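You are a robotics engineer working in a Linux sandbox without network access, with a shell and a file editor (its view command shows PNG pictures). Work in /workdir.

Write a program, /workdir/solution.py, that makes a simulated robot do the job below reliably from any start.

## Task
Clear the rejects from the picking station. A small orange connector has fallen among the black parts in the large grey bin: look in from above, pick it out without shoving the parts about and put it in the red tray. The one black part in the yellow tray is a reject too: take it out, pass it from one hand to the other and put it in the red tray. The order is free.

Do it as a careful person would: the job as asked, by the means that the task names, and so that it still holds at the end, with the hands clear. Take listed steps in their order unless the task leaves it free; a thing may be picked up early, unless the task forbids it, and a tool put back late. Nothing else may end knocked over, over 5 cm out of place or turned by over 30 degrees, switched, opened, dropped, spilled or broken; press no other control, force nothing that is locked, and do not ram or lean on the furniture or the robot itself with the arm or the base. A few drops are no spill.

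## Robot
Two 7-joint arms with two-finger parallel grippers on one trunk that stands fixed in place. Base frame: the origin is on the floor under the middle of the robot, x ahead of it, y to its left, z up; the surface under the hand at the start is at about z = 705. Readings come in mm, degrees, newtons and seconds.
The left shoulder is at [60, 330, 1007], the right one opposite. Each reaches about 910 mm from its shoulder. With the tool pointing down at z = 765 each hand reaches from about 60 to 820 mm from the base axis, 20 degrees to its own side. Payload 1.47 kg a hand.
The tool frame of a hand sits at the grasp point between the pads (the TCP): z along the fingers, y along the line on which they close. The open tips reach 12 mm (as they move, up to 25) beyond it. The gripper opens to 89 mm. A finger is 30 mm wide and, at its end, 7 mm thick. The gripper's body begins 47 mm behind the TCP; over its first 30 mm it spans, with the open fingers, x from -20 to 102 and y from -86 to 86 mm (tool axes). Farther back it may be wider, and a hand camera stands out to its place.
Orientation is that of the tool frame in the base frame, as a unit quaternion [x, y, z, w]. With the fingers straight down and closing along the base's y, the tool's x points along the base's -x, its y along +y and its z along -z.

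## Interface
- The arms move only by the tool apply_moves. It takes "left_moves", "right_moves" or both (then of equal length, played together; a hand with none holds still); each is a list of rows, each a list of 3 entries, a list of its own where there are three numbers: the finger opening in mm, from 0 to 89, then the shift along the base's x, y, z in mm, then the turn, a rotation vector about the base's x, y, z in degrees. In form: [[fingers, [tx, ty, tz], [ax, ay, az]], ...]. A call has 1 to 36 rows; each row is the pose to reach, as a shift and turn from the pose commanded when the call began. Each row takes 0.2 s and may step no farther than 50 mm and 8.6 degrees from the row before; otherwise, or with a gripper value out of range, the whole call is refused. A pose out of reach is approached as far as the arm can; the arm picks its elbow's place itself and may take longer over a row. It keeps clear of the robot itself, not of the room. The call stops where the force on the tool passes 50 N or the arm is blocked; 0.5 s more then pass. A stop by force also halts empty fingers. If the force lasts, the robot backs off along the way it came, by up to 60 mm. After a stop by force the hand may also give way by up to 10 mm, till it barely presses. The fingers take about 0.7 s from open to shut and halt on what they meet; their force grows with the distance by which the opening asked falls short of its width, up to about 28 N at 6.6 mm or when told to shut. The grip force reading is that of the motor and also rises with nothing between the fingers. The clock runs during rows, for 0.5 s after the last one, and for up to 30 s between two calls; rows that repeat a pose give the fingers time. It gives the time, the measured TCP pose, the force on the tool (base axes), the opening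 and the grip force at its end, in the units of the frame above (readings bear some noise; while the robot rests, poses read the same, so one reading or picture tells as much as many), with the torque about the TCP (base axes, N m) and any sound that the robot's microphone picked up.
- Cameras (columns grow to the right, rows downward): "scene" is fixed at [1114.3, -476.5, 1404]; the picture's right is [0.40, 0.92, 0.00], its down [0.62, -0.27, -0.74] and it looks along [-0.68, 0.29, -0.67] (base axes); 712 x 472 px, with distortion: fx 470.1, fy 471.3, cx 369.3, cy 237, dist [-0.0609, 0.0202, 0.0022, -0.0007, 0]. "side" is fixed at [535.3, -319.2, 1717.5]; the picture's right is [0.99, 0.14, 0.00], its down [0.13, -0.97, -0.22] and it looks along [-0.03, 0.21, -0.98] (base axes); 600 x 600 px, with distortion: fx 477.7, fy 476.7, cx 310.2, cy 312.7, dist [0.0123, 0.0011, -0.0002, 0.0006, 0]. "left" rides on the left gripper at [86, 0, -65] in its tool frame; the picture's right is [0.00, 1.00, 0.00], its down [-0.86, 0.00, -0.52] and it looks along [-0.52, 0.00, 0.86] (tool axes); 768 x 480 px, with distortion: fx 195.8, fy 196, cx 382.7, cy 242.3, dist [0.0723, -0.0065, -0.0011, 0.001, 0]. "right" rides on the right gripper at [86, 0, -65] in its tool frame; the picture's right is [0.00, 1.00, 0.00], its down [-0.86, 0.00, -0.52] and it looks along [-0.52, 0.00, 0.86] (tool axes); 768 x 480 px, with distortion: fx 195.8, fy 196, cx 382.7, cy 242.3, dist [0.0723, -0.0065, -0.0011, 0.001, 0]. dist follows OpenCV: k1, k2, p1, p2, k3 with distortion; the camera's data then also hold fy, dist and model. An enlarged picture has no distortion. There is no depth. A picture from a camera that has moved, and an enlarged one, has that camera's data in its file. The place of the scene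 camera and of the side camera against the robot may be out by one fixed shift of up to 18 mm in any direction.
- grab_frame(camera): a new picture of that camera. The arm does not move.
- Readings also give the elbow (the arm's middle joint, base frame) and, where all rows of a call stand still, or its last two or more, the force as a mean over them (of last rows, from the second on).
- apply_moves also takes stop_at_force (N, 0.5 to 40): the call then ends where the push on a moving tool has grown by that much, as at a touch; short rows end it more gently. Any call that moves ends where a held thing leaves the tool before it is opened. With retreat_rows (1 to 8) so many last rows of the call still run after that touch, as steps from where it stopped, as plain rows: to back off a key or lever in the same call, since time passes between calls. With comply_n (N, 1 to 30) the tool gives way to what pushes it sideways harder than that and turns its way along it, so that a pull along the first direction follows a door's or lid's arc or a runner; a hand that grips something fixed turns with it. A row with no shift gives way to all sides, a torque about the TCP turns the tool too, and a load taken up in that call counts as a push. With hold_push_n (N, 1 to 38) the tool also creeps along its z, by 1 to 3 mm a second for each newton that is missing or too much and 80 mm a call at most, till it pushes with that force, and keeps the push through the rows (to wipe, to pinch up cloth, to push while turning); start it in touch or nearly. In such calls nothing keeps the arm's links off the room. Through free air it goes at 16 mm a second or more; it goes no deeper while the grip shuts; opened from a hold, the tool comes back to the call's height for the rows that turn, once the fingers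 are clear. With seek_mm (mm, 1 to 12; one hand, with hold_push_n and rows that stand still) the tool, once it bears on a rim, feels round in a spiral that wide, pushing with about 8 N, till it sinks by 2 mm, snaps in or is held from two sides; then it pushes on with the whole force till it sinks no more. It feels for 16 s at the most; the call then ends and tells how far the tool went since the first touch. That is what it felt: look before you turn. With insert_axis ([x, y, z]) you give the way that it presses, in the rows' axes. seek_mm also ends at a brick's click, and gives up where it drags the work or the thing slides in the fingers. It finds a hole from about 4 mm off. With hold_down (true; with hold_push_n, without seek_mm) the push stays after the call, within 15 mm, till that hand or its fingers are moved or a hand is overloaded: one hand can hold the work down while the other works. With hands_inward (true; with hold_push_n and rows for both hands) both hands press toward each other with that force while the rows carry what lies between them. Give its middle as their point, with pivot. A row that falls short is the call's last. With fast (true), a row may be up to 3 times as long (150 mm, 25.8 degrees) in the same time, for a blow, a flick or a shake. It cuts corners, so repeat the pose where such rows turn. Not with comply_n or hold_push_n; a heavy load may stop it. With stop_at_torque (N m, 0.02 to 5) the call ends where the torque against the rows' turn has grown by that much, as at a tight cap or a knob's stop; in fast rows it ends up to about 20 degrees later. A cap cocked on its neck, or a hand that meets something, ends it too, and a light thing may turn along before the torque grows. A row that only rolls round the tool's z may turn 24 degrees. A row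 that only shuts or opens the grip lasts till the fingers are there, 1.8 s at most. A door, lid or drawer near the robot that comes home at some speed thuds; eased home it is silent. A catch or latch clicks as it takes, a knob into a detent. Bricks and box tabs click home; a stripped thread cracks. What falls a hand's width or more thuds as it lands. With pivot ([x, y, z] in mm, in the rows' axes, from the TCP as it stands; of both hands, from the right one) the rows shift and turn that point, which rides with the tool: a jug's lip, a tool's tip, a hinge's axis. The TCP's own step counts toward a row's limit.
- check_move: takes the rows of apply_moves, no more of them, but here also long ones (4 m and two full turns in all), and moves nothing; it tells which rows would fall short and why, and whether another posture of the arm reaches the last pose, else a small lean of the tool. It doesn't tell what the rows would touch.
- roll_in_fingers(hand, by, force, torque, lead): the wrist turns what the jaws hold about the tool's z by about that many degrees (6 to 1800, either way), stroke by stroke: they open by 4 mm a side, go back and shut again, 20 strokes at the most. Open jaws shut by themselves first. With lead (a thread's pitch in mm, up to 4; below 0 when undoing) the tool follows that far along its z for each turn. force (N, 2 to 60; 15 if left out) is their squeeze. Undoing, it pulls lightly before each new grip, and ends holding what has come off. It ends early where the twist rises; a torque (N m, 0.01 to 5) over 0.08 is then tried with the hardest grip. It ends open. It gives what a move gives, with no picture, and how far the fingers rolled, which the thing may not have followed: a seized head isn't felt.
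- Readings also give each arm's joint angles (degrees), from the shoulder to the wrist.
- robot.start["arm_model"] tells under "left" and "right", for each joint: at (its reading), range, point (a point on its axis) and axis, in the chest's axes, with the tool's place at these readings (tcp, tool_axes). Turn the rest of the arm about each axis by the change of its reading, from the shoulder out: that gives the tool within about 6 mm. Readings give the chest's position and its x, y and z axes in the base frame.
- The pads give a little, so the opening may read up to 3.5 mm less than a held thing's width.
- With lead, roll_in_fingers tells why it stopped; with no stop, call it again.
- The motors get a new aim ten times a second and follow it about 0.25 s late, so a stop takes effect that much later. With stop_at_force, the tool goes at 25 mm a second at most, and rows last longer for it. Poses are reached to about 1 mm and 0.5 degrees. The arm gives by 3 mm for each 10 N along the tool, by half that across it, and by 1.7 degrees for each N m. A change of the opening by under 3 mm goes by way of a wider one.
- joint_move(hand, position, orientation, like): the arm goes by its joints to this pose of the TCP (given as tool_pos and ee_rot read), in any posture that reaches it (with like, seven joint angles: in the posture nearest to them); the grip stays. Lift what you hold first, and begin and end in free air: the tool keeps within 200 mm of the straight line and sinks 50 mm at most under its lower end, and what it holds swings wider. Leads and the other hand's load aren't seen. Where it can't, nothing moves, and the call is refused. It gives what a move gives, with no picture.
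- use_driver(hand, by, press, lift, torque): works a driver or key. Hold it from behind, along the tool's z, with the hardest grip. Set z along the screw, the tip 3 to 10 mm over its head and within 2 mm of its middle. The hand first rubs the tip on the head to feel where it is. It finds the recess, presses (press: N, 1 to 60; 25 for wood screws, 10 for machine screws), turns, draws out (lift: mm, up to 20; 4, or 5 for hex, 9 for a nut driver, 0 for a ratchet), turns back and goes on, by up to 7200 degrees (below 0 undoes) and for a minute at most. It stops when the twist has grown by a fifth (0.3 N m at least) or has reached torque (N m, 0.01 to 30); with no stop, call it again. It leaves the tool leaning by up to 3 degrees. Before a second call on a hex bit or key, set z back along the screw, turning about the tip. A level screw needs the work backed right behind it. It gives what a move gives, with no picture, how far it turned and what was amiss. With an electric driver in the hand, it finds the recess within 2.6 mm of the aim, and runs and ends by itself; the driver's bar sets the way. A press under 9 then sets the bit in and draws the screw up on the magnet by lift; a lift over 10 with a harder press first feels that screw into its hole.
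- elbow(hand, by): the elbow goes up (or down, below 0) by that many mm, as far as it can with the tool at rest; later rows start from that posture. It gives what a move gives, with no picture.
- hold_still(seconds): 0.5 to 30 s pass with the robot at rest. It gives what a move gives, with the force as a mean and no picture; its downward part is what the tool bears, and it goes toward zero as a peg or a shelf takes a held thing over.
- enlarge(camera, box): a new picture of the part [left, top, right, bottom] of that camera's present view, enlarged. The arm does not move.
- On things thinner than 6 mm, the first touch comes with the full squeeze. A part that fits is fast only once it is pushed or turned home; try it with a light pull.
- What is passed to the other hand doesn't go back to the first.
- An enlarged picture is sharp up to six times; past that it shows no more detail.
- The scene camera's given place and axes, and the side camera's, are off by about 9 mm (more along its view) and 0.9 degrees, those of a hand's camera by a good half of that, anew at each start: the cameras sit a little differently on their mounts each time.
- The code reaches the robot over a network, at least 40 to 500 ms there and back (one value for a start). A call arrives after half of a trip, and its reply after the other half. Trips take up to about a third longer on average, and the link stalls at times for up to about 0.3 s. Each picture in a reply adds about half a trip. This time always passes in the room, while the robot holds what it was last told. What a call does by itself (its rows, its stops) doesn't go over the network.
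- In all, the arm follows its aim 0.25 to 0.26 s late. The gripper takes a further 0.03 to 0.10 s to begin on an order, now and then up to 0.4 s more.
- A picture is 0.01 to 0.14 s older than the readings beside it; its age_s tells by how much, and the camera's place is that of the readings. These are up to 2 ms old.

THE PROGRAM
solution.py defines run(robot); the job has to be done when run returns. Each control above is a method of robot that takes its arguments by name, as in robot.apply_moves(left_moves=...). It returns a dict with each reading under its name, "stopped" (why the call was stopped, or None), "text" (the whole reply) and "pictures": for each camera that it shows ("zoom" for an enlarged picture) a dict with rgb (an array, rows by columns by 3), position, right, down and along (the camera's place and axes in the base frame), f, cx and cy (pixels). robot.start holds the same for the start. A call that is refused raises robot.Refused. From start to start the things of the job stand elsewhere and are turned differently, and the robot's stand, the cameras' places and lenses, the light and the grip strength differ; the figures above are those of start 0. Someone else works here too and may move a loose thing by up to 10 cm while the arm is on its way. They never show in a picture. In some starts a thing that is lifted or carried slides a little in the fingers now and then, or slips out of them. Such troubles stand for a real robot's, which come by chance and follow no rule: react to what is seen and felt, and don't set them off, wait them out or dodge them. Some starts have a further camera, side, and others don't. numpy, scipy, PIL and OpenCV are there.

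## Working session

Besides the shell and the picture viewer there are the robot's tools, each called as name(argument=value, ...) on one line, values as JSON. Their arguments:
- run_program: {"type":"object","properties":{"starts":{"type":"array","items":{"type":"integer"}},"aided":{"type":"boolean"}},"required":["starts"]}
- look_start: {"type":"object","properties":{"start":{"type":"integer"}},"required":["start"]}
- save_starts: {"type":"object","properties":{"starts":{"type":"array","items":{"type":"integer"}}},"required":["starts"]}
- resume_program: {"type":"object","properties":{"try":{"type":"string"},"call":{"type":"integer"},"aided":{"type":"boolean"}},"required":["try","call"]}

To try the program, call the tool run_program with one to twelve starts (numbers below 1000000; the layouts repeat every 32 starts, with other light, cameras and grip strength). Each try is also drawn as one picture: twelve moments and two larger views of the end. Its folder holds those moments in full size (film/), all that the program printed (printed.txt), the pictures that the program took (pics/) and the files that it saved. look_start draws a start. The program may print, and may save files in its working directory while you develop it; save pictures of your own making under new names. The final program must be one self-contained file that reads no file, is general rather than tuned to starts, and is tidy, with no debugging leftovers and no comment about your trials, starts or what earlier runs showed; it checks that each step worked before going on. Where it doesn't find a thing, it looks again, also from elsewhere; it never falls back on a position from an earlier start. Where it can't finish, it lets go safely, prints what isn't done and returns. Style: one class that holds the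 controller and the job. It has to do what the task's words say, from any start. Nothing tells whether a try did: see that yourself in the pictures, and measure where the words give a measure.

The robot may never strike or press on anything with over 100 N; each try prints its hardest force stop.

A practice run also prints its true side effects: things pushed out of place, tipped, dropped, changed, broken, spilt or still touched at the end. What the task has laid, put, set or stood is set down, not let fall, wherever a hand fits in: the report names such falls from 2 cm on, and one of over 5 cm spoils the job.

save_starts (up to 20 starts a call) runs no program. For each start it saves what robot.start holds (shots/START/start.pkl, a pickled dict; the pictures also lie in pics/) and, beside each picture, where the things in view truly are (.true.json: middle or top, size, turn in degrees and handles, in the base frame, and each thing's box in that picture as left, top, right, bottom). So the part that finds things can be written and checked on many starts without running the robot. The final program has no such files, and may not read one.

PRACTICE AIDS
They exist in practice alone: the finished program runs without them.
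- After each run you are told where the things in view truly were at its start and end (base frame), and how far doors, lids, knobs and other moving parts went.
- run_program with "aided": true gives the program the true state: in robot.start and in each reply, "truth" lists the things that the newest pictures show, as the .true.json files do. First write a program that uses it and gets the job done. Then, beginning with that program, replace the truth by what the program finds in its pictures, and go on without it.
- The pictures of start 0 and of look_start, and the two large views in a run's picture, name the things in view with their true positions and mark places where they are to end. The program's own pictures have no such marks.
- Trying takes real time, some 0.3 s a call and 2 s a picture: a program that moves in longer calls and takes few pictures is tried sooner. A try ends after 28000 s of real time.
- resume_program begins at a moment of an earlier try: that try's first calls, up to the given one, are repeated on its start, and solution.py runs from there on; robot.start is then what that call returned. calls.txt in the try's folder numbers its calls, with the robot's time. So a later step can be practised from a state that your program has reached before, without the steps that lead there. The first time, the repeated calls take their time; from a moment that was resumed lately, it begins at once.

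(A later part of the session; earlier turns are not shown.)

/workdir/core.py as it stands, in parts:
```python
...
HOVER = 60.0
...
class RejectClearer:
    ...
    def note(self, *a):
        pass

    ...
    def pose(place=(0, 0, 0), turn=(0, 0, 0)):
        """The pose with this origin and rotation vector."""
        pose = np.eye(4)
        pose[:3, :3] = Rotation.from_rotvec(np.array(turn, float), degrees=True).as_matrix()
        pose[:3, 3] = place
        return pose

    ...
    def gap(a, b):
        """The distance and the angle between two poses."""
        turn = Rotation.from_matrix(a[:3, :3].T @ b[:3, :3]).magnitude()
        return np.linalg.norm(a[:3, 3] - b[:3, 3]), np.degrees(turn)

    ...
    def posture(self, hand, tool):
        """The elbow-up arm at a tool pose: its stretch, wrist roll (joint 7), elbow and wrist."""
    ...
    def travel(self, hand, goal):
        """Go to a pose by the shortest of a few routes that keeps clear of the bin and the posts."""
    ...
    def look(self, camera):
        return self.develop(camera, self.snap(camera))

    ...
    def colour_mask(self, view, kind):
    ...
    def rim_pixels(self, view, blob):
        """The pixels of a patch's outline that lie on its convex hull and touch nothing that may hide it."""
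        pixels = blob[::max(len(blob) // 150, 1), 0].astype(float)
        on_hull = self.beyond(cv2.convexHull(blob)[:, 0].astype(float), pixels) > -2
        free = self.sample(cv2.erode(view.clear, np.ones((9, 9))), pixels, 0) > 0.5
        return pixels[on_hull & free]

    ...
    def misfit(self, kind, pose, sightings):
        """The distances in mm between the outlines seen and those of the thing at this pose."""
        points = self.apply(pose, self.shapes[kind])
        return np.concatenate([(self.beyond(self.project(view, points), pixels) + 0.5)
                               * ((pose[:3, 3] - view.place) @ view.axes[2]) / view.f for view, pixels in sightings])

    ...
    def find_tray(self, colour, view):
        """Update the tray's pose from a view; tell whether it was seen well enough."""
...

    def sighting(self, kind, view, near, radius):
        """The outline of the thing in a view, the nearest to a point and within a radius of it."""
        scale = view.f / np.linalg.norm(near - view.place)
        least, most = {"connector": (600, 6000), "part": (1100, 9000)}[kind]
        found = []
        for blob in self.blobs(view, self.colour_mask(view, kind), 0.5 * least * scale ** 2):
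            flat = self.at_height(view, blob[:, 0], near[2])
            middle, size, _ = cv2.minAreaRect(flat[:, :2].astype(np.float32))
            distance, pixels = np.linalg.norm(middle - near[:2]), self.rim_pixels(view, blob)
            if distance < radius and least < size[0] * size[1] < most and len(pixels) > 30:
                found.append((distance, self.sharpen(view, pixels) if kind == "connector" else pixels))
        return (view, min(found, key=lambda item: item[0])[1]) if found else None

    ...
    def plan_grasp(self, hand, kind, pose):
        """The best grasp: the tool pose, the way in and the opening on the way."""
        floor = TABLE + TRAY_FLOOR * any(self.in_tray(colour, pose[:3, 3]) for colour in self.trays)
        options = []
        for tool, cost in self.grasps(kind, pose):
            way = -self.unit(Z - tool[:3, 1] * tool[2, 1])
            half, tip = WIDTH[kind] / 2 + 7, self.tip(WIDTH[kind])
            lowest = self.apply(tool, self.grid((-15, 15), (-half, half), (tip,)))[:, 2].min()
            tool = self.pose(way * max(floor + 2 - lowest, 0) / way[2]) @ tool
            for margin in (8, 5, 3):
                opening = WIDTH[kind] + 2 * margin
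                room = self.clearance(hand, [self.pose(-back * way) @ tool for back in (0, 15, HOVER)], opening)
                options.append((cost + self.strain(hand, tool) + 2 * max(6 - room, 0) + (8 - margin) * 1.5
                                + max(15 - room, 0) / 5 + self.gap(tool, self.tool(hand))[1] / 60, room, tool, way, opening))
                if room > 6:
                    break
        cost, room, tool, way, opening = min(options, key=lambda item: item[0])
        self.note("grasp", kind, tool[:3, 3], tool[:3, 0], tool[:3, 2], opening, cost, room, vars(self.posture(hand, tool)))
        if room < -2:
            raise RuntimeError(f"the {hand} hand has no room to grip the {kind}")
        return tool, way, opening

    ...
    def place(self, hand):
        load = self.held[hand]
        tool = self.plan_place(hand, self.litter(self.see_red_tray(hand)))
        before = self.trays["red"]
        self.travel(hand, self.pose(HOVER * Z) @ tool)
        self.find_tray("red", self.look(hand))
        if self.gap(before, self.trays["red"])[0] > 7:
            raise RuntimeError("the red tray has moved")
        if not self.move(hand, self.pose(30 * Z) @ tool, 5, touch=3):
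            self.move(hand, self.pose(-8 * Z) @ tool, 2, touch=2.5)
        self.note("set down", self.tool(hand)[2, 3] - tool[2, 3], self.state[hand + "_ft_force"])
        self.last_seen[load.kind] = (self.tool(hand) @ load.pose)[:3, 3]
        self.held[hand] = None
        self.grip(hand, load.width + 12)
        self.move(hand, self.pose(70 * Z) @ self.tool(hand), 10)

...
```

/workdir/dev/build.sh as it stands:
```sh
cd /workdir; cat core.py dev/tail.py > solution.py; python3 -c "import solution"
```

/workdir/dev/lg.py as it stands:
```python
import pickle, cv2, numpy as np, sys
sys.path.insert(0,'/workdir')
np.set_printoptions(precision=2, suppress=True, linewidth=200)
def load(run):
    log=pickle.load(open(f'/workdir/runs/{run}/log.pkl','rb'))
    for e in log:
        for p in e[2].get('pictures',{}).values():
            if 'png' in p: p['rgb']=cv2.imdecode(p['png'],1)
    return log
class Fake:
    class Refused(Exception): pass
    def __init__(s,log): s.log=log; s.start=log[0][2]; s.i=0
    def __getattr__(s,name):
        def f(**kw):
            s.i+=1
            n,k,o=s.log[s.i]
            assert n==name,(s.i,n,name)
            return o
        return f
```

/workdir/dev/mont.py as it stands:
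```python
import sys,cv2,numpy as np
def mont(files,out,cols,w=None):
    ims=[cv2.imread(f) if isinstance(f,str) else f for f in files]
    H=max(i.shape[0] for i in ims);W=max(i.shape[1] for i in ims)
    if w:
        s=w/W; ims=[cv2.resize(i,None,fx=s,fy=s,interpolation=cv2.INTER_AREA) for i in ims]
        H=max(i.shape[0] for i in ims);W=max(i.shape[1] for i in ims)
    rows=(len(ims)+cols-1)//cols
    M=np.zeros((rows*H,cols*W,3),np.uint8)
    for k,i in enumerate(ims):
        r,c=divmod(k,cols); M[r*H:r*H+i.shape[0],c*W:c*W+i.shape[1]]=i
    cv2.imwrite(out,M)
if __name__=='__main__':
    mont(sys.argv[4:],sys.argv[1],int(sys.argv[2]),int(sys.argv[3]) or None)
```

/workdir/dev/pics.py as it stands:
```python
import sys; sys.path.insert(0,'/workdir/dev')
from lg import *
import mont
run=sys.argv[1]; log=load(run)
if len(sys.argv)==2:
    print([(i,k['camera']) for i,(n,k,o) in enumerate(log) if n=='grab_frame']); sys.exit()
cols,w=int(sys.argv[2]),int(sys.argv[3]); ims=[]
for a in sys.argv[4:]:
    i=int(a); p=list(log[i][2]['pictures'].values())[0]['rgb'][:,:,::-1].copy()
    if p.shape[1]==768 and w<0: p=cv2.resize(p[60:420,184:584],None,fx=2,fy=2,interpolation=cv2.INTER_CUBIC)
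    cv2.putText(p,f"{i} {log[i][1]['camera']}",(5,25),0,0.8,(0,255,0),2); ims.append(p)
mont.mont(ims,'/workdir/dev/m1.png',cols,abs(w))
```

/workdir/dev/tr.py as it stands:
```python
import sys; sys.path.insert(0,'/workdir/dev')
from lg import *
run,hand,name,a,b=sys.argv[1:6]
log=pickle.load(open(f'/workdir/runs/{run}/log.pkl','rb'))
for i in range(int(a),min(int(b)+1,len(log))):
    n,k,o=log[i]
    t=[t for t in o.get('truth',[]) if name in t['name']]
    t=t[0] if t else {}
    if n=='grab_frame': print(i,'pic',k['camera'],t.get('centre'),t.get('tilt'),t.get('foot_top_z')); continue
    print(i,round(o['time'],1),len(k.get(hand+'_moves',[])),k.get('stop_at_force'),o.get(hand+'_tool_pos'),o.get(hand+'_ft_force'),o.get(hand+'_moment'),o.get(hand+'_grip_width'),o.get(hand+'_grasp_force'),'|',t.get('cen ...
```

```bash
cd /workdir && python3 - <<'E'
s=open('core.py').read()
s=s.replace('''        before = self.trays["red"]
        self.travel(hand, self.pose(HOVER * Z) @ tool)
        self.find_tray("red", self.look(hand))
        if self.gap(before, self.trays["red"])[0] > 7:
            raise RuntimeError("the red tray has moved")
''','''        self.travel(hand, self.pose(HOVER * Z) @ tool)
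        if not self.tray_in_place("red", self.look(hand)):
            raise RuntimeError("the red tray has moved")
''')
s=s.replace('''    def sighting(self, kind, view, near, radius):''','''    def tray_in_place(self, colour, view):
        """Tell whether as much of the tray as a close view shows agrees with its known pose."""
        blobs = self.blobs(view, self.colour_mask(view, colour), 1500)
        pixels = self.rim_pixels(view, blobs[0]) if blobs else ()
        if len(pixels) < 10:
            return bool(blobs)
        error = np.percentile(np.abs(self.misfit(colour, self.trays[colour], [(view, pixels)])), 65)
        self.note("tray check", colour, error)
        return error < 6

    def sighting(self, kind, view, near, radius):''')
s=s.replace(", vars(self.posture(hand, tool)))",")")
open('core.py','w').write(s)
E
sh dev/build.sh
```

```text
(no output)
```

run_program(starts=[1,2,3,6,7,8,9,10,11,17], aided=true)

```text
start 1: the program ran to its end; ended at 167 s after 83 calls; force stops 0; side effects: none; picture: runs/007_start1/film.png
truly, at the start (base frame, mm): orange connector middle [864.0, -245.0, 817.0], turned 49.0 degrees; red tray middle [519.0, -219.0, 722.0], turned 5.0 degrees; cracked plastic part middle [500.0, -40.0, 729.0], turned -90.0 degrees; black plastic part middle [552.0, -398.0, 729.0], turned -70.0 degrees; yellow tray middle [500.0, -40.0, 722.0], turned -90.0 degrees; black plastic part middle [550.0, -490.0, 729.0], turned -20.0 degrees; black plastic part middle [626.0, -400.0, 729.0], turned 30.0 degrees; yellow test button middle [535.0, 335.0, 752.0], slid to -0.0 (shut 0.0, open 4.0); blue tray middle [590.0, -445.0, 722.0], turned -90.0 degrees; black plastic part middle [770.0, -277.0, 783.0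], turned 126.0 degrees; black plastic part middle [744.0, -372.0, 750.0], turned -93.0 degrees; tester air valve middle [539.0, 420.0, 758.0], turned to 0.0 degrees (shut 0.0, open 90.0); parts scale middle [360.0, -601.0, 714.0], turned -90.0 degrees; black plastic part middle [756.0, -426.0, 771.0], turned -130.0 degrees; black plastic part middle [767.0, -57.0, 765.0], turned -100.0 degrees
truly, at the end (base frame, mm): orange connector middle [534.0, -247.0, 724.0], turned -177.0 degrees; red tray middle [519.0, -219.0, 722.0], turned 5.0 degrees; cracked plastic part middle [516.0, -190.0, 729.0], turned 58.0 degrees; parts scale middle [360.0, -601.0, 714.0], turned -90.0 degrees; black plastic part middle [550.0, -490.0, 729.0], turned -20.0 degrees; black plastic part middle [552.0, -398.0, 729.0], turned -70.0 degrees; parts scale tare button middle [274.0, -656.0, 724.0], slid to -0.0 (shut 0.0, open 2.0); blue tray middle [590.0, -445.0, 722.0], turned -90.0 degrees; tester air valve middle [539.0, 420.0, 758.0], turned to 0.0 degrees (shut 0.0, open 90.0); black plastic part middle [626.0, -400.0, 729.0], turned 30.0 degrees; yellow tray middle [500.0, -40.0, 722.0], turned -90.0 degrees
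truly, parts that move: yellow test button slides from 0 (shut) to 4 (open) mm: -0 at the start, -0 to -0 on the way, -0 at the end; tester air valve turns from 0 (shut) to 90 (open) degrees: 0 at the start, 0 to 0 on the way, 0 at the end; parts scale tare button slides from 0 (shut) to 2 (open) mm: -0 at the start, -0 to -0 on the way, -0 at the end
['[44 89s] PRINT trouble: the part has moved'] cpu 27

start 2: the program ran to its end; ended at 164 s after 77 calls; force stops 0; side effects: test tray tipped; test tray was pushed out of place; test tray is still touched; cracked part is still touched; picture: runs/007_start2/film.png
truly, at the start (base frame, mm): orange connector middle [864.0, -245.0, 817.0], turned 49.0 degrees; red tray middle [387.0, -359.0, 722.0], turned -88.0 degrees; cracked plastic part middle [500.0, -40.0, 729.0], turned -90.0 degrees; black plastic part middle [552.0, -398.0, 729.0], turned -70.0 degrees; yellow tray middle [500.0, -40.0, 722.0], turned -90.0 degrees; black plastic part middle [550.0, -490.0, 729.0], turned -20.0 degrees; black plastic part middle [626.0, -400.0, 729.0], turned 30.0 degrees; blue tray middle [590.0, -445.0, 722.0], turned -90.0 degrees; parts scale middle [360.0, -601.0, 714.0], turned -90.0 degrees; yellow test button middle [535.0, 335.0, 752.0], slid to -0.0 (shut 0.0, open 4.0)
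truly, at the end (base frame, mm): orange connector middle [399.0, -341.0, 724.0], turned -173.0 degrees; red tray middle [387.0, -359.0, 722.0], turned -88.0 degrees; cracked plastic part middle [397.0, -47.0, 867.0], turned -6.0 degrees; yellow tray middle [416.0, -31.0, 808.0], turned -6.0 degrees; black plastic part middle [751.0, -176.0, 765.0], turned 22.0 degrees; black plastic part middle [767.0, -57.0, 765.0], turned -101.0 degrees; black plastic part middle [552.0, -398.0, 729.0], turned -70.0 degrees; black plastic part middle [775.0, -92.0, 731.0], turned 18.0 degrees; black plastic part middle [749.0, -216.0, 742.0], turned -164.0 degrees; yellow test button middle [535.0, 335.0, 752.0], slid to -0.0 (shut 0.0, open 4.0); black plastic part middle [626.0, -400.0, 729.0], turned 30.0 degrees; black plastic part middle [808.0, -126.0, 752.0], turned -40.0 degrees; black plastic part middle [795.0, -169.0, 731.0], turned -160.0 degrees; black plastic part middle [794.0, -238.0, 784.0], turned -16.0 degrees; black plastic part middle [749.0, -298.0, 744.0], turned 59.0 degrees; black plastic part middle [773.0, -252.0, 731.0], turned 112.0 degrees
truly, parts that move: yellow test button slides from 0 (shut) to 4 (open) mm: -0 at the start, -0 to -0 on the way, -0 at the end; tester air valve turns from 0 (shut) to 90 (open) degrees: 0 at the start, 0 to 0 on the way, 0 at the end; parts scale tare button slides from 0 (shut) to 2 (open) mm: -0 at the start, -0 to -0 on the way, -0 at the end
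['[44 94s] PRINT trouble: the part has moved', '[56 118s] PRINT trouble: the fingers met something beside the part', '[77 164s] Traceback (most recent call last):\n  File "solution.py", line 845, in run\n    try: job.run()\n         ~~~~~~~^^\n  File "solution.py", line 8'] cpu 26

start 3: the program ran to its end; ended at 164 s after 78 calls; force stops 0; side effects: none; picture: runs/007_start3/film.png
truly, at the start (base frame, mm): orange connector middle [864.0, -245.0, 817.0], turned 49.0 degrees; red tray middle [397.0, -320.0, 722.0], turned -2.0 degrees; cracked plastic part middle [500.0, -40.0, 729.0], turned -90.0 degrees; black plastic part middle [552.0, -398.0, 729.0], turned -70.0 degrees; yellow tray middle [500.0, -40.0, 722.0], turned -90.0 degrees; black plastic part middle [550.0, -490.0, 729.0], turned -20.0 degrees; black plastic part middle [626.0, -400.0, 729.0], turned 30.0 degrees; blue tray middle [590.0, -445.0, 722.0], turned -90.0 degrees; parts scale middle [360.0, -601.0, 714.0], turned -90.0 degrees; yellow test button middle [535.0, 335.0, 752.0], slid to -0.0 (shut 0.0, open 4.0)
truly, at the end (base frame, mm): orange connector middle [410.0, -338.0, 724.0], turned 179.0 degrees; red tray middle [398.0, -320.0, 722.0], turned -2.0 degrees; cracked plastic part middle [376.0, -286.0, 729.0], turned 35.0 degrees; parts scale middle [360.0, -601.0, 714.0], turned -90.0 degrees; black plastic part middle [550.0, -490.0, 729.0], turned -20.0 degrees; yellow test button middle [535.0, 335.0, 752.0], slid to -0.0 (shut 0.0, open 4.0); black plastic part middle [552.0, -398.0, 729.0], turned -70.0 degrees; parts scale tare button middle [274.0, -656.0, 724.0], slid to -0.0 (shut 0.0, open 2.0); blue tray middle [590.0, -445.0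, 722.0], turned -90.0 degrees; tester air valve middle [539.0, 420.0, 758.0], turned to 0.0 degrees (shut 0.0, open 90.0); black plastic part middle [626.0, -400.0, 729.0], turned 30.0 degrees; yellow tray middle [500.0, -40.0, 722.0], turned -90.0 degrees
truly, parts that move: yellow test button slides from 0 (shut) to 4 (open) mm: -0 at the start, -0 to -0 on the way, -0 at the end; tester air valve turns from 0 (shut) to 90 (open) degrees: 0 at the start, 0 to 0 on the way, 0 at the end; parts scale tare button slides from 0 (shut) to 2 (open) mm: -0 at the start, -0 to -0 on the way, -0 at the end
['[67 139s] PRINT trouble: the red tray has moved'] cpu 24

start 6: the program ran to its end; ended at 152 s after 74 calls; force stops 0; side effects: none; picture: runs/007_start6/film.png
truly, at the start (base frame, mm): orange connector middle [864.0, -195.0, 817.0], turned 49.0 degrees; red tray middle [449.0, -182.0, 722.0], turned -79.0 degrees; cracked plastic part middle [500.0, 10.0, 729.0], turned -90.0 degrees; yellow tray middle [500.0, 10.0, 722.0], turned -90.0 degrees; black plastic part middle [552.0, -348.0, 729.0], turned -70.0 degrees; black plastic part middle [550.0, -440.0, 729.0], turned -20.0 degrees; black plastic part middle [626.0, -350.0, 729.0], turned 30.0 degrees; blue tray middle [590.0, -395.0, 722.0], turned -90.0 degrees
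truly, at the end (base frame, mm): orange connector middle [466.0, -210.0, 724.0], turned -172.0 degrees; red tray middle [449.0, -182.0, 722.0], turned -79.0 degrees; cracked plastic part middle [443.0, -153.0, 729.0], turned 72.0 degrees; parts scale middle [360.0, -551.0, 714.0], turned -90.0 degrees; black plastic part middle [550.0, -440.0, 729.0], turned -20.0 degrees; parts scale tare button middle [274.0, -606.0, 724.0], slid to -0.0 (shut 0.0, open 2.0); black plastic part middle [552.0, -348.0, 729.0], turned -70.0 degrees; yellow test button middle [535.0, 385.0, 752.0], slid to -0.0 (shut 0.0, open 4.0); blue tray middle [590.0, -395.0, 722.0], turned -90.0 degrees; yellow tray middle [500.0, 10.0, 722.0], turned -90.0 degrees; black plastic part middle [626.0, -350.0, 729.0], turned 30.0 degrees; tester air valve middle [539.0, 470.0, 758.0], turned to 0.0 degrees (shut 0.0, open 90.0); red power switch middle [550.0, -757.0, 770.0], turned to 90.0 degrees (shut 0.0, open 90.0)
truly, parts that move: yellow test button slides from 0 (shut) to 4 (open) mm: -0 at the start, -0 to -0 on the way, -0 at the end; tester air valve turns from 0 (shut) to 90 (open) degrees: 0 at the start, 0 to 0 on the way, 0 at the end; parts scale tare button slides from 0 (shut) to 2 (open) mm: -0 at the start, -0 to -0 on the way, -0 at the end; red power switch turns from 0 (shut) to 90 (open) degrees: 90 at the start, 90 to 90 on the way, 90 at the end
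[] cpu 23

start 7: the program ran to its end; ended at 159 s after 74 calls; force stops 0; side effects: none; picture: runs/007_start7/film.png
truly, at the start (base frame, mm): orange connector middle [864.0, -245.0, 817.0], turned 49.0 degrees; red tray middle [562.0, -238.0, 722.0], turned 8.0 degrees; cracked plastic part middle [500.0, -40.0, 729.0], turned -90.0 degrees; yellow tray middle [500.0, -40.0, 722.0], turned -90.0 degrees; yellow test button middle [535.0, 335.0, 752.0], slid to -0.0 (shut 0.0, open 4.0); black plastic part middle [767.0, -57.0, 765.0], turned -100.0 degrees; black plastic part middle [552.0, -398.0, 729.0], turned -70.0 degrees; black plastic part middle [751.0, -177.0, 766.0], turned 17.0 degrees; black plastic part middle [775.0, -92.0, 731.0], turned 18.0 degrees; black plastic part middle [626.0, -400.0, 729.0], turned 30.0 degrees; black plastic part middle [550.0, -490.0, 729.0], turned -20.0 degrees; blue tray middle [590.0, -445.0, 722.0], turned -90.0 degrees; tester air valve middle [539.0, 420.0, 758.0], turned to 0.0 degrees (shut 0.0, open 90.0)
truly, at the end (base frame, mm): orange connector middle [569.0, -206.0, 724.0], turned -169.0 degrees; red tray middle [562.0, -238.0, 722.0], turned 8.0 degrees; cracked plastic part middle [565.0, -268.0, 729.0], turned 41.0 degrees; parts scale middle [360.0, -601.0, 714.0], turned -90.0 degrees; black plastic part middle [550.0, -490.0, 729.0], turned -20.0 degrees; black plastic part middle [552.0, -398.0, 729.0], turned -70.0 degrees; parts scale tare button middle [274.0, -656.0, 724.0], slid to -0.0 (shut 0.0, open 2.0); blue tray middle [590.0, -445.0, 722.0], turned -90.0 degrees; black plastic part middle [626.0, -400.0, 729.0], turned 30.0 degrees; yellow tray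 middle [500.0, -40.0, 722.0], turned -90.0 degrees
truly, parts that move: yellow test button slides from 0 (shut) to 4 (open) mm: -0 at the start, -0 to -0 on the way, -0 at the end; tester air valve turns from 0 (shut) to 90 (open) degrees: 0 at the start, 0 to 0 on the way, 0 at the end; parts scale tare button slides from 0 (shut) to 2 (open) mm: -0 at the start, -0 to -0 on the way, -0 at the end
[] cpu 23

start 8: the program ran to its end; ended at 208 s after 84 calls; force stops 0; side effects: none; picture: runs/007_start8/film.png
truly, at the start (base frame, mm): orange connector middle [864.0, -245.0, 817.0], turned 49.0 degrees; red tray middle [366.0, -282.0, 722.0], turned 6.0 degrees; cracked plastic part middle [500.0, -40.0, 729.0], turned -90.0 degrees; black plastic part middle [552.0, -398.0, 729.0], turned -70.0 degrees; black plastic part middle [550.0, -490.0, 729.0], turned -20.0 degrees; blue tray middle [590.0, -445.0, 722.0], turned -90.0 degrees; black plastic part middle [626.0, -400.0, 729.0], turned 30.0 degrees; parts scale middle [360.0, -601.0, 714.0], turned -90.0 degrees; black plastic part middle [756.0, -426.0, 771.0], turned -130.0 degrees; black plastic part middle [744.0, -372.0, 750.0], turned -93.0 degrees; yellow tray middle [500.0, -40.0, 722.0], turned -90.0 degrees; black plastic part middle [750.0, -513.0, 743.0], turned -66.0 degrees; black plastic part middle [757.0, -421.0, 731.0], turned 51.0 degrees; black plastic part middle [786.0, -375.0, 774.0], turned 128.0 degrees; parts scale tare button middle [274.0, -656.0, 724.0], slid to -0.0 (shut 0.0, open 2.0); black plastic part middle [797.0, -462.0, 777.0], turned 116.0 degrees
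truly, at the end (base frame, mm): orange connector middle [379.0, -300.0, 724.0], turned -173.0 degrees; red tray middle [366.0, -282.0, 722.0], turned 6.0 degrees; cracked plastic part middle [364.0, -246.0, 729.0], turned 83.0 degrees; parts scale middle [360.0, -601.0, 714.0], turned -90.0 degrees; black plastic part middle [550.0, -490.0, 729.0], turned -20.0 degrees; black plastic part middle [552.0, -398.0, 729.0], turned -70.0 degrees; parts scale tare button middle [274.0, -656.0, 724.0], slid to -0.0 (shut 0.0, open 2.0); blue tray middle [590.0, -445.0, 722.0], turned -90.0 degrees; black plastic part middle [626.0, -400.0, 729.0], turned 30.0 degrees; yellow tray middle [500.0, -40.0, 722.0], turned -90.0 degrees
truly, parts that move: parts scale tare button slides from 0 (shut) to 2 (open) mm: -0 at the start, -0 to -0 on the way, -0 at the end; yellow test button slides from 0 (shut) to 4 (open) mm: -0 at the start, -0 to -0 on the way, -0 at the end; tester air valve turns from 0 (shut) to 90 (open) degrees: 0 at the start, 0 to 0 on the way, 0 at the end
['[44 109s] PRINT trouble: the part has moved'] cpu 26

start 9: the program ran to its end; ended at 158 s after 75 calls; force stops 0; side effects: none; picture: runs/007_start9/film.png
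truly, at the start (base frame, mm): orange connector middle [864.0, -245.0, 817.0], turned 49.0 degrees; red tray middle [573.0, -229.0, 722.0], turned -84.0 degrees; cracked plastic part middle [500.0, -40.0, 729.0], turned -90.0 degrees; black plastic part middle [552.0, -398.0, 729.0], turned -70.0 degrees; black plastic part middle [550.0, -490.0, 729.0], turned -20.0 degrees; black plastic part middle [626.0, -400.0, 729.0], turned 30.0 degrees; yellow tray middle [500.0, -40.0, 722.0], turned -90.0 degrees; blue tray middle [590.0, -445.0, 722.0], turned -90.0 degrees; parts scale middle [360.0, -601.0, 714.0], turned -90.0 degrees; black plastic part middle [770.0, -277.0, 783.0], turned 126.0 degrees; black plastic part middle [744.0, -372.0, 750.0], turned -93.0 degrees; black plastic part middle [756.0, -426.0, 771.0], turned -130.0 degrees; black plastic part middle [749.0, -298.0, 744.0], turned 59.0 degrees
truly, at the end (base frame, mm): orange connector middle [582.0, -198.0, 724.0], turned -171.0 degrees; red tray middle [573.0, -229.0, 722.0], turned -83.0 degrees; cracked plastic part middle [580.0, -259.0, 729.0], turned 19.0 degrees; parts scale middle [360.0, -601.0, 714.0], turned -90.0 degrees; black plastic part middle [550.0, -490.0, 729.0], turned -20.0 degrees; black plastic part middle [552.0, -398.0, 729.0], turned -70.0 degrees; parts scale tare button middle [274.0, -656.0, 724.0], slid to -0.0 (shut 0.0, open 2.0); blue tray middle [590.0, -445.0, 722.0], turned -90.0 degrees; black plastic part middle [626.0, -400.0, 729.0], turned 30.0 degrees; yellow tray middle [500.0, -40.0, 722.0], turned -90.0 degrees
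truly, parts that move: yellow test button slides from 0 (shut) to 4 (open) mm: -0 at the start, -0 to -0 on the way, -0 at the end; tester air valve turns from 0 (shut) to 90 (open) degrees: 0 at the start, 0 to 0 on the way, 0 at the end; parts scale tare button slides from 0 (shut) to 2 (open) mm: -0 at the start, -0 to -0 on the way, -0 at the end
[] cpu 21

start 10: the program ran to its end; ended at 158 s after 74 calls; force stops 0; side effects: none; picture: runs/007_start10/film.png
truly, at the start (base frame, mm): orange connector middle [864.0, -295.0, 817.0], turned 49.0 degrees; red tray middle [458.0, -281.0, 722.0], turned 179.0 degrees; cracked plastic part middle [500.0, -90.0, 729.0], turned -90.0 degrees; black plastic part middle [552.0, -448.0, 729.0], turned -70.0 degrees; black plastic part middle [550.0, -540.0, 729.0], turned -20.0 degrees; blue tray middle [590.0, -495.0, 722.0], turned -90.0 degrees; black plastic part middle [626.0, -450.0, 729.0], turned 30.0 degrees; parts scale middle [360.0, -651.0, 714.0], turned -90.0 degrees; yellow tray middle [500.0, -90.0, 722.0], turned -90.0 degrees; black plastic part middle [756.0, -476.0, 771.0], turned -130.0 degrees; parts scale tare button middle [274.0, -706.0, 724.0], slid to -0.0 (shut 0.0, open 2.0); black plastic part middle [744.0, -422.0, 750.0], turned -93.0 degrees; yellow test button middle [535.0, 285.0, 752.0], slid to -0.0 (shut 0.0, open 4.0); black plastic part middle [750.0, -563.0, 743.0], turned -66.0 degrees; black plastic part middle [786.0, -425.0, 774.0], turned 128.0 degrees; black plastic part middle [770.0, -327.0, 783.0], turned 126.0 degrees
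truly, at the end (base frame, mm): orange connector middle [466.0, -313.0, 724.0], turned 175.0 degrees; red tray middle [458.0, -281.0, 722.0], turned 179.0 degrees; cracked plastic part middle [454.0, -255.0, 729.0], turned 45.0 degrees; yellow test button middle [535.0, 285.0, 752.0], slid to -0.0 (shut 0.0, open 4.0); black plastic part middle [552.0, -448.0, 729.0], turned -70.0 degrees; black plastic part middle [550.0, -540.0, 729.0], turned -20.0 degrees; tester air valve middle [538.0, 370.0, 758.0], turned to 0.0 degrees (shut 0.0, open 90.0); parts scale middle [360.0, -651.0, 714.0], turned -90.0 degrees; blue tray middle [590.0, -495.0, 722.0], turned -90.0 degrees; black plastic part middle [626.0, -450.0, 729.0], turned 30.0 degrees; parts scale tare button middle [274.0, -706.0, 724.0], slid to -0.0 (shut 0.0, open 2.0); yellow tray middle [500.0, -90.0, 722.0], turned -90.0 degrees
truly, parts that move: parts scale tare button slides from 0 (shut) to 2 (open) mm: -0 at the start, -0 to -0 on the way, -0 at the end; yellow test button slides from 0 (shut) to 4 (open) mm: -0 at the start, -0 to -0 on the way, -0 at the end; tester air valve turns from 0 (shut) to 90 (open) degrees: 0 at the start, 0 to 0 on the way, 0 at the end
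[] cpu 22

start 11: the program ran to its end; ended at 169 s after 74 calls; force stops 0; side effects: none; picture: runs/007_start11/film.png
truly, at the start (base frame, mm): orange connector middle [864.0, -245.0, 817.0], turned 49.0 degrees; red tray middle [318.0, -278.0, 722.0], turned -177.0 degrees; cracked plastic part middle [500.0, -40.0, 729.0], turned -90.0 degrees; black plastic part middle [550.0, -490.0, 729.0], turned -20.0 degrees; black plastic part middle [552.0, -398.0, 729.0], turned -70.0 degrees; blue tray middle [590.0, -445.0, 722.0], turned -90.0 degrees; black plastic part middle [626.0, -400.0, 729.0], turned 30.0 degrees; parts scale middle [360.0, -601.0, 714.0], turned -90.0 degrees; yellow tray middle [500.0, -40.0, 722.0], turned -90.0 degrees; yellow test button middle [535.0, 335.0, 752.0], slid to -0.0 (shut 0.0, open 4.0); parts scale tare button middle [274.0, -656.0, 724.0], slid to -0.0 (shut 0.0, open 2.0); black plastic part middle [756.0, -426.0, 771.0], turned -130.0 degrees; black plastic part middle [767.0, -57.0, 765.0], turned -100.0 degrees; black plastic part middle [744.0, -372.0, 750.0], turned -93.0 degrees; black plastic part middle [750.0, -513.0, 743.0], turned -66.0 degrees; black plastic part middle [786.0, -375.0, 774.0], turned 128.0 degrees
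truly, at the end (base frame, mm): orange connector middle [331.0, -297.0, 724.0], turned -176.0 degrees; red tray middle [318.0, -278.0, 722.0], turned -177.0 degrees; cracked plastic part middle [317.0, -243.0, 729.0], turned 53.0 degrees; parts scale middle [360.0, -601.0, 714.0], turned -90.0 degrees; black plastic part middle [550.0, -490.0, 729.0], turned -20.0 degrees; black plastic part middle [552.0, -398.0, 729.0], turned -70.0 degrees; parts scale tare button middle [274.0, -656.0, 724.0], slid to -0.0 (shut 0.0, open 2.0); blue tray middle [590.0, -445.0, 722.0], turned -90.0 degrees; black plastic part middle [626.0, -400.0, 729.0], turned 30.0 degrees; yellow tray middle [500.0, -40.0, 722.0], turned -90.0 degrees
truly, parts that move: yellow test button slides from 0 (shut) to 4 (open) mm: -0 at the start, -0 to -0 on the way, -0 at the end; parts scale tare button slides from 0 (shut) to 2 (open) mm: -0 at the start, -0 to -0 on the way, -0 at the end; tester air valve turns from 0 (shut) to 90 (open) degrees: 0 at the start, 0 to 0 on the way, 0 at the end
[] cpu 22

start 17: the program ran to its end; ended at 174 s after 83 calls; force stops 0; side effects: none; picture: runs/007_start17/film.png
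truly, at the start (base frame, mm): orange connector middle [864.0, -344.0, 817.0], turned 49.0 degrees; red tray middle [352.0, -408.0, 722.0], turned -16.0 degrees; cracked plastic part middle [500.0, -140.0, 729.0], turned -90.0 degrees; yellow tray middle [500.0, -140.0, 722.0], turned -90.0 degrees; black plastic part middle [552.0, -498.0, 729.0], turned -70.0 degrees; parts scale middle [360.0, -701.0, 714.0], turned -90.0 degrees; black plastic part middle [550.0, -590.0, 729.0], turned -20.0 degrees; yellow test button middle [535.0, 235.0, 752.0], slid to -0.0 (shut 0.0, open 4.0); blue tray middle [590.0, -545.0, 722.0], turned -90.0 degrees; parts scale tare button middle [274.0, -756.0, 724.0], slid to -0.0 (shut 0.0, open 2.0); black plastic part middle [767.0, -157.0, 765.0], turned -100.0 degrees; black plastic part middle [626.0, -500.0, 729.0], turned 30.0 degrees; tester air valve middle [538.0, 320.0, 758.0], turned to 0.0 degrees (shut 0.0, open 90.0); black plastic part middle [775.0, -192.0, 731.0], turned 18.0 degrees; black plastic part middle [751.0, -277.0, 766.0], turned 17.0 degrees; black plastic part middle [808.0, -226.0, 753.0], turned -42.0 degrees
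truly, at the end (base frame, mm): orange connector middle [358.0, -400.0, 724.0], turned -158.0 degrees; red tray middle [352.0, -408.0, 722.0], turned -16.0 degrees; cracked plastic part middle [374.0, -447.0, 729.0], turned -120.0 degrees; yellow test button middle [535.0, 235.0, 752.0], slid to -0.0 (shut 0.0, open 4.0); tester air valve middle [538.0, 320.0, 758.0], turned to 0.0 degrees (shut 0.0, open 90.0); black plastic part middle [552.0, -498.0, 729.0], turned -70.0 degrees; black plastic part middle [550.0, -590.0, 729.0], turned -20.0 degrees; black plastic part middle [626.0, -500.0, 729.0], turned 30.0 degrees; blue tray middle [590.0, -545.0, 722.0], turned -90.0 degrees; parts scale middle [360.0, -701.0, 714.0], turned -90.0 degrees; parts scale tare button middle [274.0, -756.0, 724.0], slid to -0.0 (shut 0.0, open 2.0)
truly, parts that move: yellow test button slides from 0 (shut) to 4 (open) mm: -0 at the start, -0 to -0 on the way, -0 at the end; parts scale tare button slides from 0 (shut) to 2 (open) mm: -0 at the start, -0 to -0 on the way, -0 at the end; tester air valve turns from 0 (shut) to 90 (open) degrees: 0 at the start, 0 to 0 on the way, 0 at the end
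['[44 94s] PRINT trouble: the part has moved'] cpu 26
```

```bash
cd /workdir && sed -n '15,$p' runs/007_start2/notes.txt | cut -c1-200 | head -40; python3 dev/pics.py 007_start2; python3 dev/tr.py 007_start2 left cracked 42 70 | cut -c1-210; for s in 1 3 6 7 8 9 10 11 17; do echo == $s; grep -E "set down|tray check|touch|PRINT|gripped|located part" runs/007_start$s/notes.txt | cut -c1-110; done
```

```text
[32 71s] set down 7.28 [-0.3, -0.1, -0.2]
[42 90s] tray yellow [499.19 -37.38 704.96] 89.78 0.37
[42 90s] located part [499.12 -37.17 733.37] [-0.98 -0.19 -0.03] [-0.05  0.1   0.99] 0.33
[42 90s] grasp part [499.14 -37.16 737.07] [ 0.5  -0.87 -0.  ] [-0. -0. -1.] 76.00 0.81 31.24
[44 94s] PRINT trouble: the part has moved
[51 104s] tray yellow [499.31 -37.17 704.89] 89.82 0.37
[51 104s] located part [458.42 -80.97 734.13] [0.01 1.   0.01] [-0.03 -0.01  1.  ] 0.33
[51 104s] grasp part [458.42 -81.   737.83] [1. 0. 0.] [-0.    0.01 -1.  ] 76.00 13.71 1.81
[53 110s] refined part [458.36 -81.08 734.27] [ 0.03  1.   -0.03] [0.01 0.03 1.  ] 0.83
[55 115s] STOP stopped in row 10 (left hand): the force on the tool changed by as much as was asked; the commanded pose now lies on the row's line, as far along as the tool got
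[55 115s] touch 18.74
[56 118s] PRINT trouble: the fingers met something beside the part
[63 128s] tray yellow [498.03 -39.74 704.94] 89.91 0.20
[63 128s] tray red [ 383.37 -362.95  704.9 ] 1.96 1.46
[63 128s] located part [457.42 -82.77 733.92] [-0.67  0.74 -0.03] [-0.04  0.01  1.  ] 0.33
[63 128s] grasp part [457.42 -82.74 737.62] [ 1. -0.  0.] [-0.   -0.01 -1.  ] 76.00 14.27 1.04
[65 132s] refined part [457.34 -82.84 734.17] [-0.66  0.75 -0.01] [-0.02 -0.    1.  ] 0.46
[68 145s] gripped part 63.90
[77 164s] STOP stopped in row 15 (right hand): the force on the tool changed by as much as was asked; the commanded pose now lies on the row's line, as far along as the tool got
[77 164s] Traceback (most recent call last):
  File "solution.py", line 845, in run
    try: job.run()
         ~~~~~~~^^
  File "solution.py", line 816, in run
    self.hand_over()
    ~~~~~~~~~~~~~~^^
  File "solution.py", line 704, in hand_over
    raise RuntimeError("the hands met too early")
RuntimeError: the hands met too early

[(2, 'left'), (4, 'left'), (7, 'right'), (9, 'right'), (12, 'right'), (14, 'right'), (16, 'right'), (18, 'right'), (22, 'right'), (24, 'right'), (28, 'right'), (30, 'right'), (38, 'left'), (40, 'left'), (42, 'left'), (44, 'left'), (47, 'left'), (49, 'left'), (51, 'left'), (53, 'left'), (59, 'left'), (61, 'left'), (63, 'left'), (65, 'left'), (69, 'left'), (71, 'left'), (73, 'left'), (75, 'right'), (76, 'left')]
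42 pic left [500.0, -40.0, 729.0] 0 [709.0, 749.0]
43 93.9 6 None [498.6, -37.7, 794.8] [-0.9, -0.4, -0.3] [0.02, -0.03, 0.01] 76.0 0.0 | [460.0, -83.0, 729.0] 0 [709.0, 749.0]  
44 pic left [460.0, -83.0, 729.0] 0 [709.0, 749.0]
45 96.0 3 None [498.5, -37.8, 794.8] [0.4, -0.1, 0.0] [-0.01, 0.02, -0.01] 89.0 0.1 | [460.0, -83.0, 729.0] 0 [709.0, 749.0]  
46 98.3 7 None [431.1, -18.6, 850.4] [-0.3, -0.2, -0.4] [0.03, -0.01, -0.02] 89.0 0.1 | [460.0, -83.0, 729.0] 0 [709.0, 749.0]  
47 pic left [460.0, -83.0, 729.0] 0 [709.0, 749.0]
48 101.3 7 None [516.5, 28.6, 850.3] [-2.6, -4.1, 0.3] [0.28, -0.13, -0.19] 88.5 0.0 | [460.0, -83.0, 729.0] 0 [709.0, 749.0]  
49 pic left [460.0, -83.0, 729.0] 0 [709.0, 749.0]
50 104.1 6 None [474.0, 8.1, 850.1] [0.3, 0.3, 0.2] [-0.03, 0.04, -0.01] 88.8 0.0 | [460.0, -83.0, 729.0] 0 [709.0, 749.0]  
51 pic left [460.0, -83.0, 729.0] 0 [709.0, 749.0]
52 109.8 12 None [458.8, -80.5, 798.9] [0.5, -0.3, -0.1] [-0.01, -0.03, -0.01] 75.9 0.0 | [460.0, -83.0, 729.0] 0 [709.0, 749.0]  
53 pic left [460.0, -83.0, 729.0] 0 [709.0, 749.0]
54 112.6 6 4 [458.1, -82.3, 775.7] [0.4, -0.1, 0.5] [0.0, 0.04, 0.02] 75.9 0.0 | [460.0, -83.0, 729.0] 0 [709.0, 749.0]  
55 115.3 17 3 [458.7, -81.2, 756.7] [0.9, 0.2, 0.3] [-0.05, -0.04, 0.03] 75.9 0.0 | [460.0, -83.0, 729.0] 0 [709.0, 749.0] stopped in row 10 (left hand): the force on the tool changed 
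56 118.0 10 None [458.9, -82.9, 815.4] [-0.4, -0.7, 0.1] [0.0, -0.03, -0.03] 75.9 0.1 | [460.0, -83.0, 729.0] 0 [709.0, 749.0]  
57 119.6 3 None [459.0, -82.9, 815.2] [0.4, 0.8, -0.1] [0.02, -0.01, 0.01] 88.3 0.0 | [460.0, -83.0, 729.0] 0 [709.0, 749.0]  
58 122.0 7 None [409.2, -129.5, 850.7] [0.0, -0.7, 0.3] [-0.01, 0.01, 0.01] 88.3 0.2 | [460.0, -83.0, 729.0] 0 [709.0, 749.0]  
59 pic left [460.0, -83.0, 729.0] 0 [709.0, 749.0]
60 124.9 7 None [406.1, -32.7, 849.3] [0.5, -0.1, -0.7] [0.03, -0.02, -0.02] 88.3 0.1 | [460.0, -83.0, 729.0] 0 [709.0, 749.0]  
61 pic left [460.0, -83.0, 729.0] 0 [709.0, 749.0]
62 127.6 6 None [409.0, -80.7, 851.1] [-0.2, 0.6, 0.4] [0.0, 0.04, -0.03] 88.3 0.1 | [460.0, -83.0, 729.0] 0 [709.0, 749.0]  
63 pic left [460.0, -83.0, 729.0] 0 [709.0, 749.0]
64 132.1 7 None [458.2, -82.5, 797.1] [0.0, 0.0, -0.4] [-0.01, 0.02, -0.01] 75.9 0.0 | [460.0, -83.0, 729.0] 0 [709.0, 749.0]  
65 pic left [460.0, -83.0, 729.0] 0 [709.0, 749.0]
66 134.9 6 4 [457.4, -81.9, 776.5] [-0.2, 0.3, 0.1] [-0.02, -0.01, -0.02] 75.9 0.1 | [460.0, -83.0, 729.0] 0 [709.0, 749.0]  
67 139.1 17 3 [456.9, -82.0, 737.6] [-1.4, 0.2, -0.4] [0.02, 0.01, -0.01] 75.9 0.1 | [460.0, -83.0, 729.0] 0 [709.0, 749.0]  
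68 145.2 3 None [457.0, -82.9, 738.3] [-0.3, -0.5, 0.2] [-0.04, 0.04, 0.01] 63.9 27.9 | [460.0, -81.0, 729.0] 1 [709.0, 749.0]  
69 pic left [460.0, -81.0, 729.0] 1 [709.0, 749.0]
70 148.6 11 None [456.8, -82.8, 797.0] [-0.7, 0.1, -1.7] [-0.03, 0.02, -0.03] 63.9 27.2 | [460.0, -81.0, 788.0] 1 [768.0, 809.0]  
== 1
[21 44s] gripped connector 30.10
[30 58s] tray check red 0.77
[32 66s] set down 0.28 [-0.4, -0.3, 0.3]
[42 84s] located part [498.4  -40.03 733.81] [ 0.55 -0.83  0.12] [-0.09  0.08  0.99] 0.52
[44 89s] PRINT trouble: the part has moved
[51 98s] located part [473.38 -22.88 733.94] [ 1.   -0.    0.03] [-0.03  0.05  1.  ] 0.45
[56 111s] gripped part 60.40
[68 130s] gripped part 61.60
[76 149s] tray check red 4.02
[78 156s] set down 1.13 [-0.8, -1.4, 0.3]
== 3
[21 45s] gripped connector 30.10
[30 60s] tray check red 2.96
[32 68s] set down -2.46 [-0.6, 0.8, 2.6]
[42 86s] located part [499.42 -40.18 734.93] [ 0.17  0.98 -0.09] [-0.04  0.1   0.99] 0.34
[47 98s] gripped part 60.80
[59 119s] gripped part 61.60
[67 139s] tray check red 6.76
[67 139s] PRINT trouble: the red tray has moved
[71 146s] tray check red 1.50
[73 153s] set down 1.32 [-1.0, -0.2, -0.8]
== 6
[21 44s] gripped connector 30.10
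[30 59s] tray check red 1.84
[32 66s] set down -1.15 [0.1, 0.4, -0.1]
[42 84s] located part [498.9  10.4 734.4] [-0.36 -0.93  0.02] [-0.09  0.05  0.99] 0.43
[47 95s] gripped part 61.60
[59 115s] gripped part 61.10
[67 134s] tray check red 2.63
[69 141s] set down 1.09 [-0.8, -0.3, 0.4]
== 7
[21 46s] gripped connector 30.50
[30 61s] tray check red 1.98
[32 68s] set down -0.20 [-0.9, -0.2, 1.2]
[42 87s] located part [499.48 -39.21 735.06] [ 0.71 -0.69  0.11] [-0.06  0.1   0.99] 0.40
[47 100s] gripped part 61.00
[59 121s] gripped part 61.70
[67 141s] tray check red 2.51
[69 148s] set down 0.83 [-0.7, -0.4, 0.5]
== 8
[21 54s] gripped connector 29.90
[30 73s] tray check red 1.01
[32 82s] set down -0.51 [0.0, 0.2, 0.5]
[42 104s] located part [498.6  -38.56 733.04] [0.99 0.05 0.14] [-0.15  0.07  0.99] 0.70
[44 109s] PRINT trouble: the part has moved
[51 121s] located part [541.92 -31.47 734.37] [0.97 0.25 0.  ] [-0.04  0.12  0.99] 0.34
[56 136s] gripped part 60.20
[69 164s] gripped part 61.70
[77 187s] tray check red 3.04
[79 195s] set down 1.92 [0.6, 0.3, 1.6]
== 9
[21 45s] gripped connector 29.80
[30 59s] tray check red 1.45
[32 67s] set down -0.25 [0.2, -0.2, -0.1]
[42 85s] located part [497.36 -37.51 732.69] [-0.98 -0.21 -0.01] [-0.04  0.13  0.99] 0.44
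[47 98s] gripped part 60.90
[60 120s] gripped part 61.80
[68 140s] tray check red 4.97
[70 147s] set down 1.35 [-0.1, -0.5, -0.1]
== 10
[21 46s] gripped connector 30.50
[30 61s] tray check red 2.83
[32 68s] set down 11.08 [0.7, 0.3, 0.7]
[42 86s] located part [499.74 -89.07 735.08] [ 0.39  0.92 -0.04] [-0.07  0.08  0.99] 0.34
[47 98s] gripped part 61.90
[59 119s] gripped part 61.60
[67 139s] tray check red 4.29
[69 146s] set down 0.91 [-0.4, 0.9, 0.0]
== 11
[21 50s] gripped connector 30.10
[30 67s] tray check red 1.96
[32 74s] set down -0.98 [-0.8, 0.5, 0.5]
[42 93s] located part [498.49 -38.84 735.6 ] [0.92 0.39 0.05] [-0.09  0.09  0.99] 0.48
[47 106s] gripped part 60.50
[59 129s] gripped part 61.50
[67 149s] tray check red 1.24
[69 157s] set down 0.81 [0.3, 0.8, 1.1]
== 17
[21 47s] gripped connector 30.10
[30 63s] tray check red 2.10
[32 71s] set down 0.10 [0.1, 0.1, 0.1]
[42 89s] located part [ 499.82 -140.    734.88] [-0.98  0.17 -0.08] [-0.07  0.06  1.  ] 0.35
[44 94s] PRINT trouble: the part has moved
[51 103s] located part [ 487.1  -112.54  735.15] [-0.01  1.   -0.06] [-0.05  0.06  1.  ] 0.42
[56 116s] gripped part 60.60
[68 138s] gripped part 61.40
[76 158s] tray check red 2.74
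[78 164s] set down 18.44 [-0.7, -0.1, -0.2]
```

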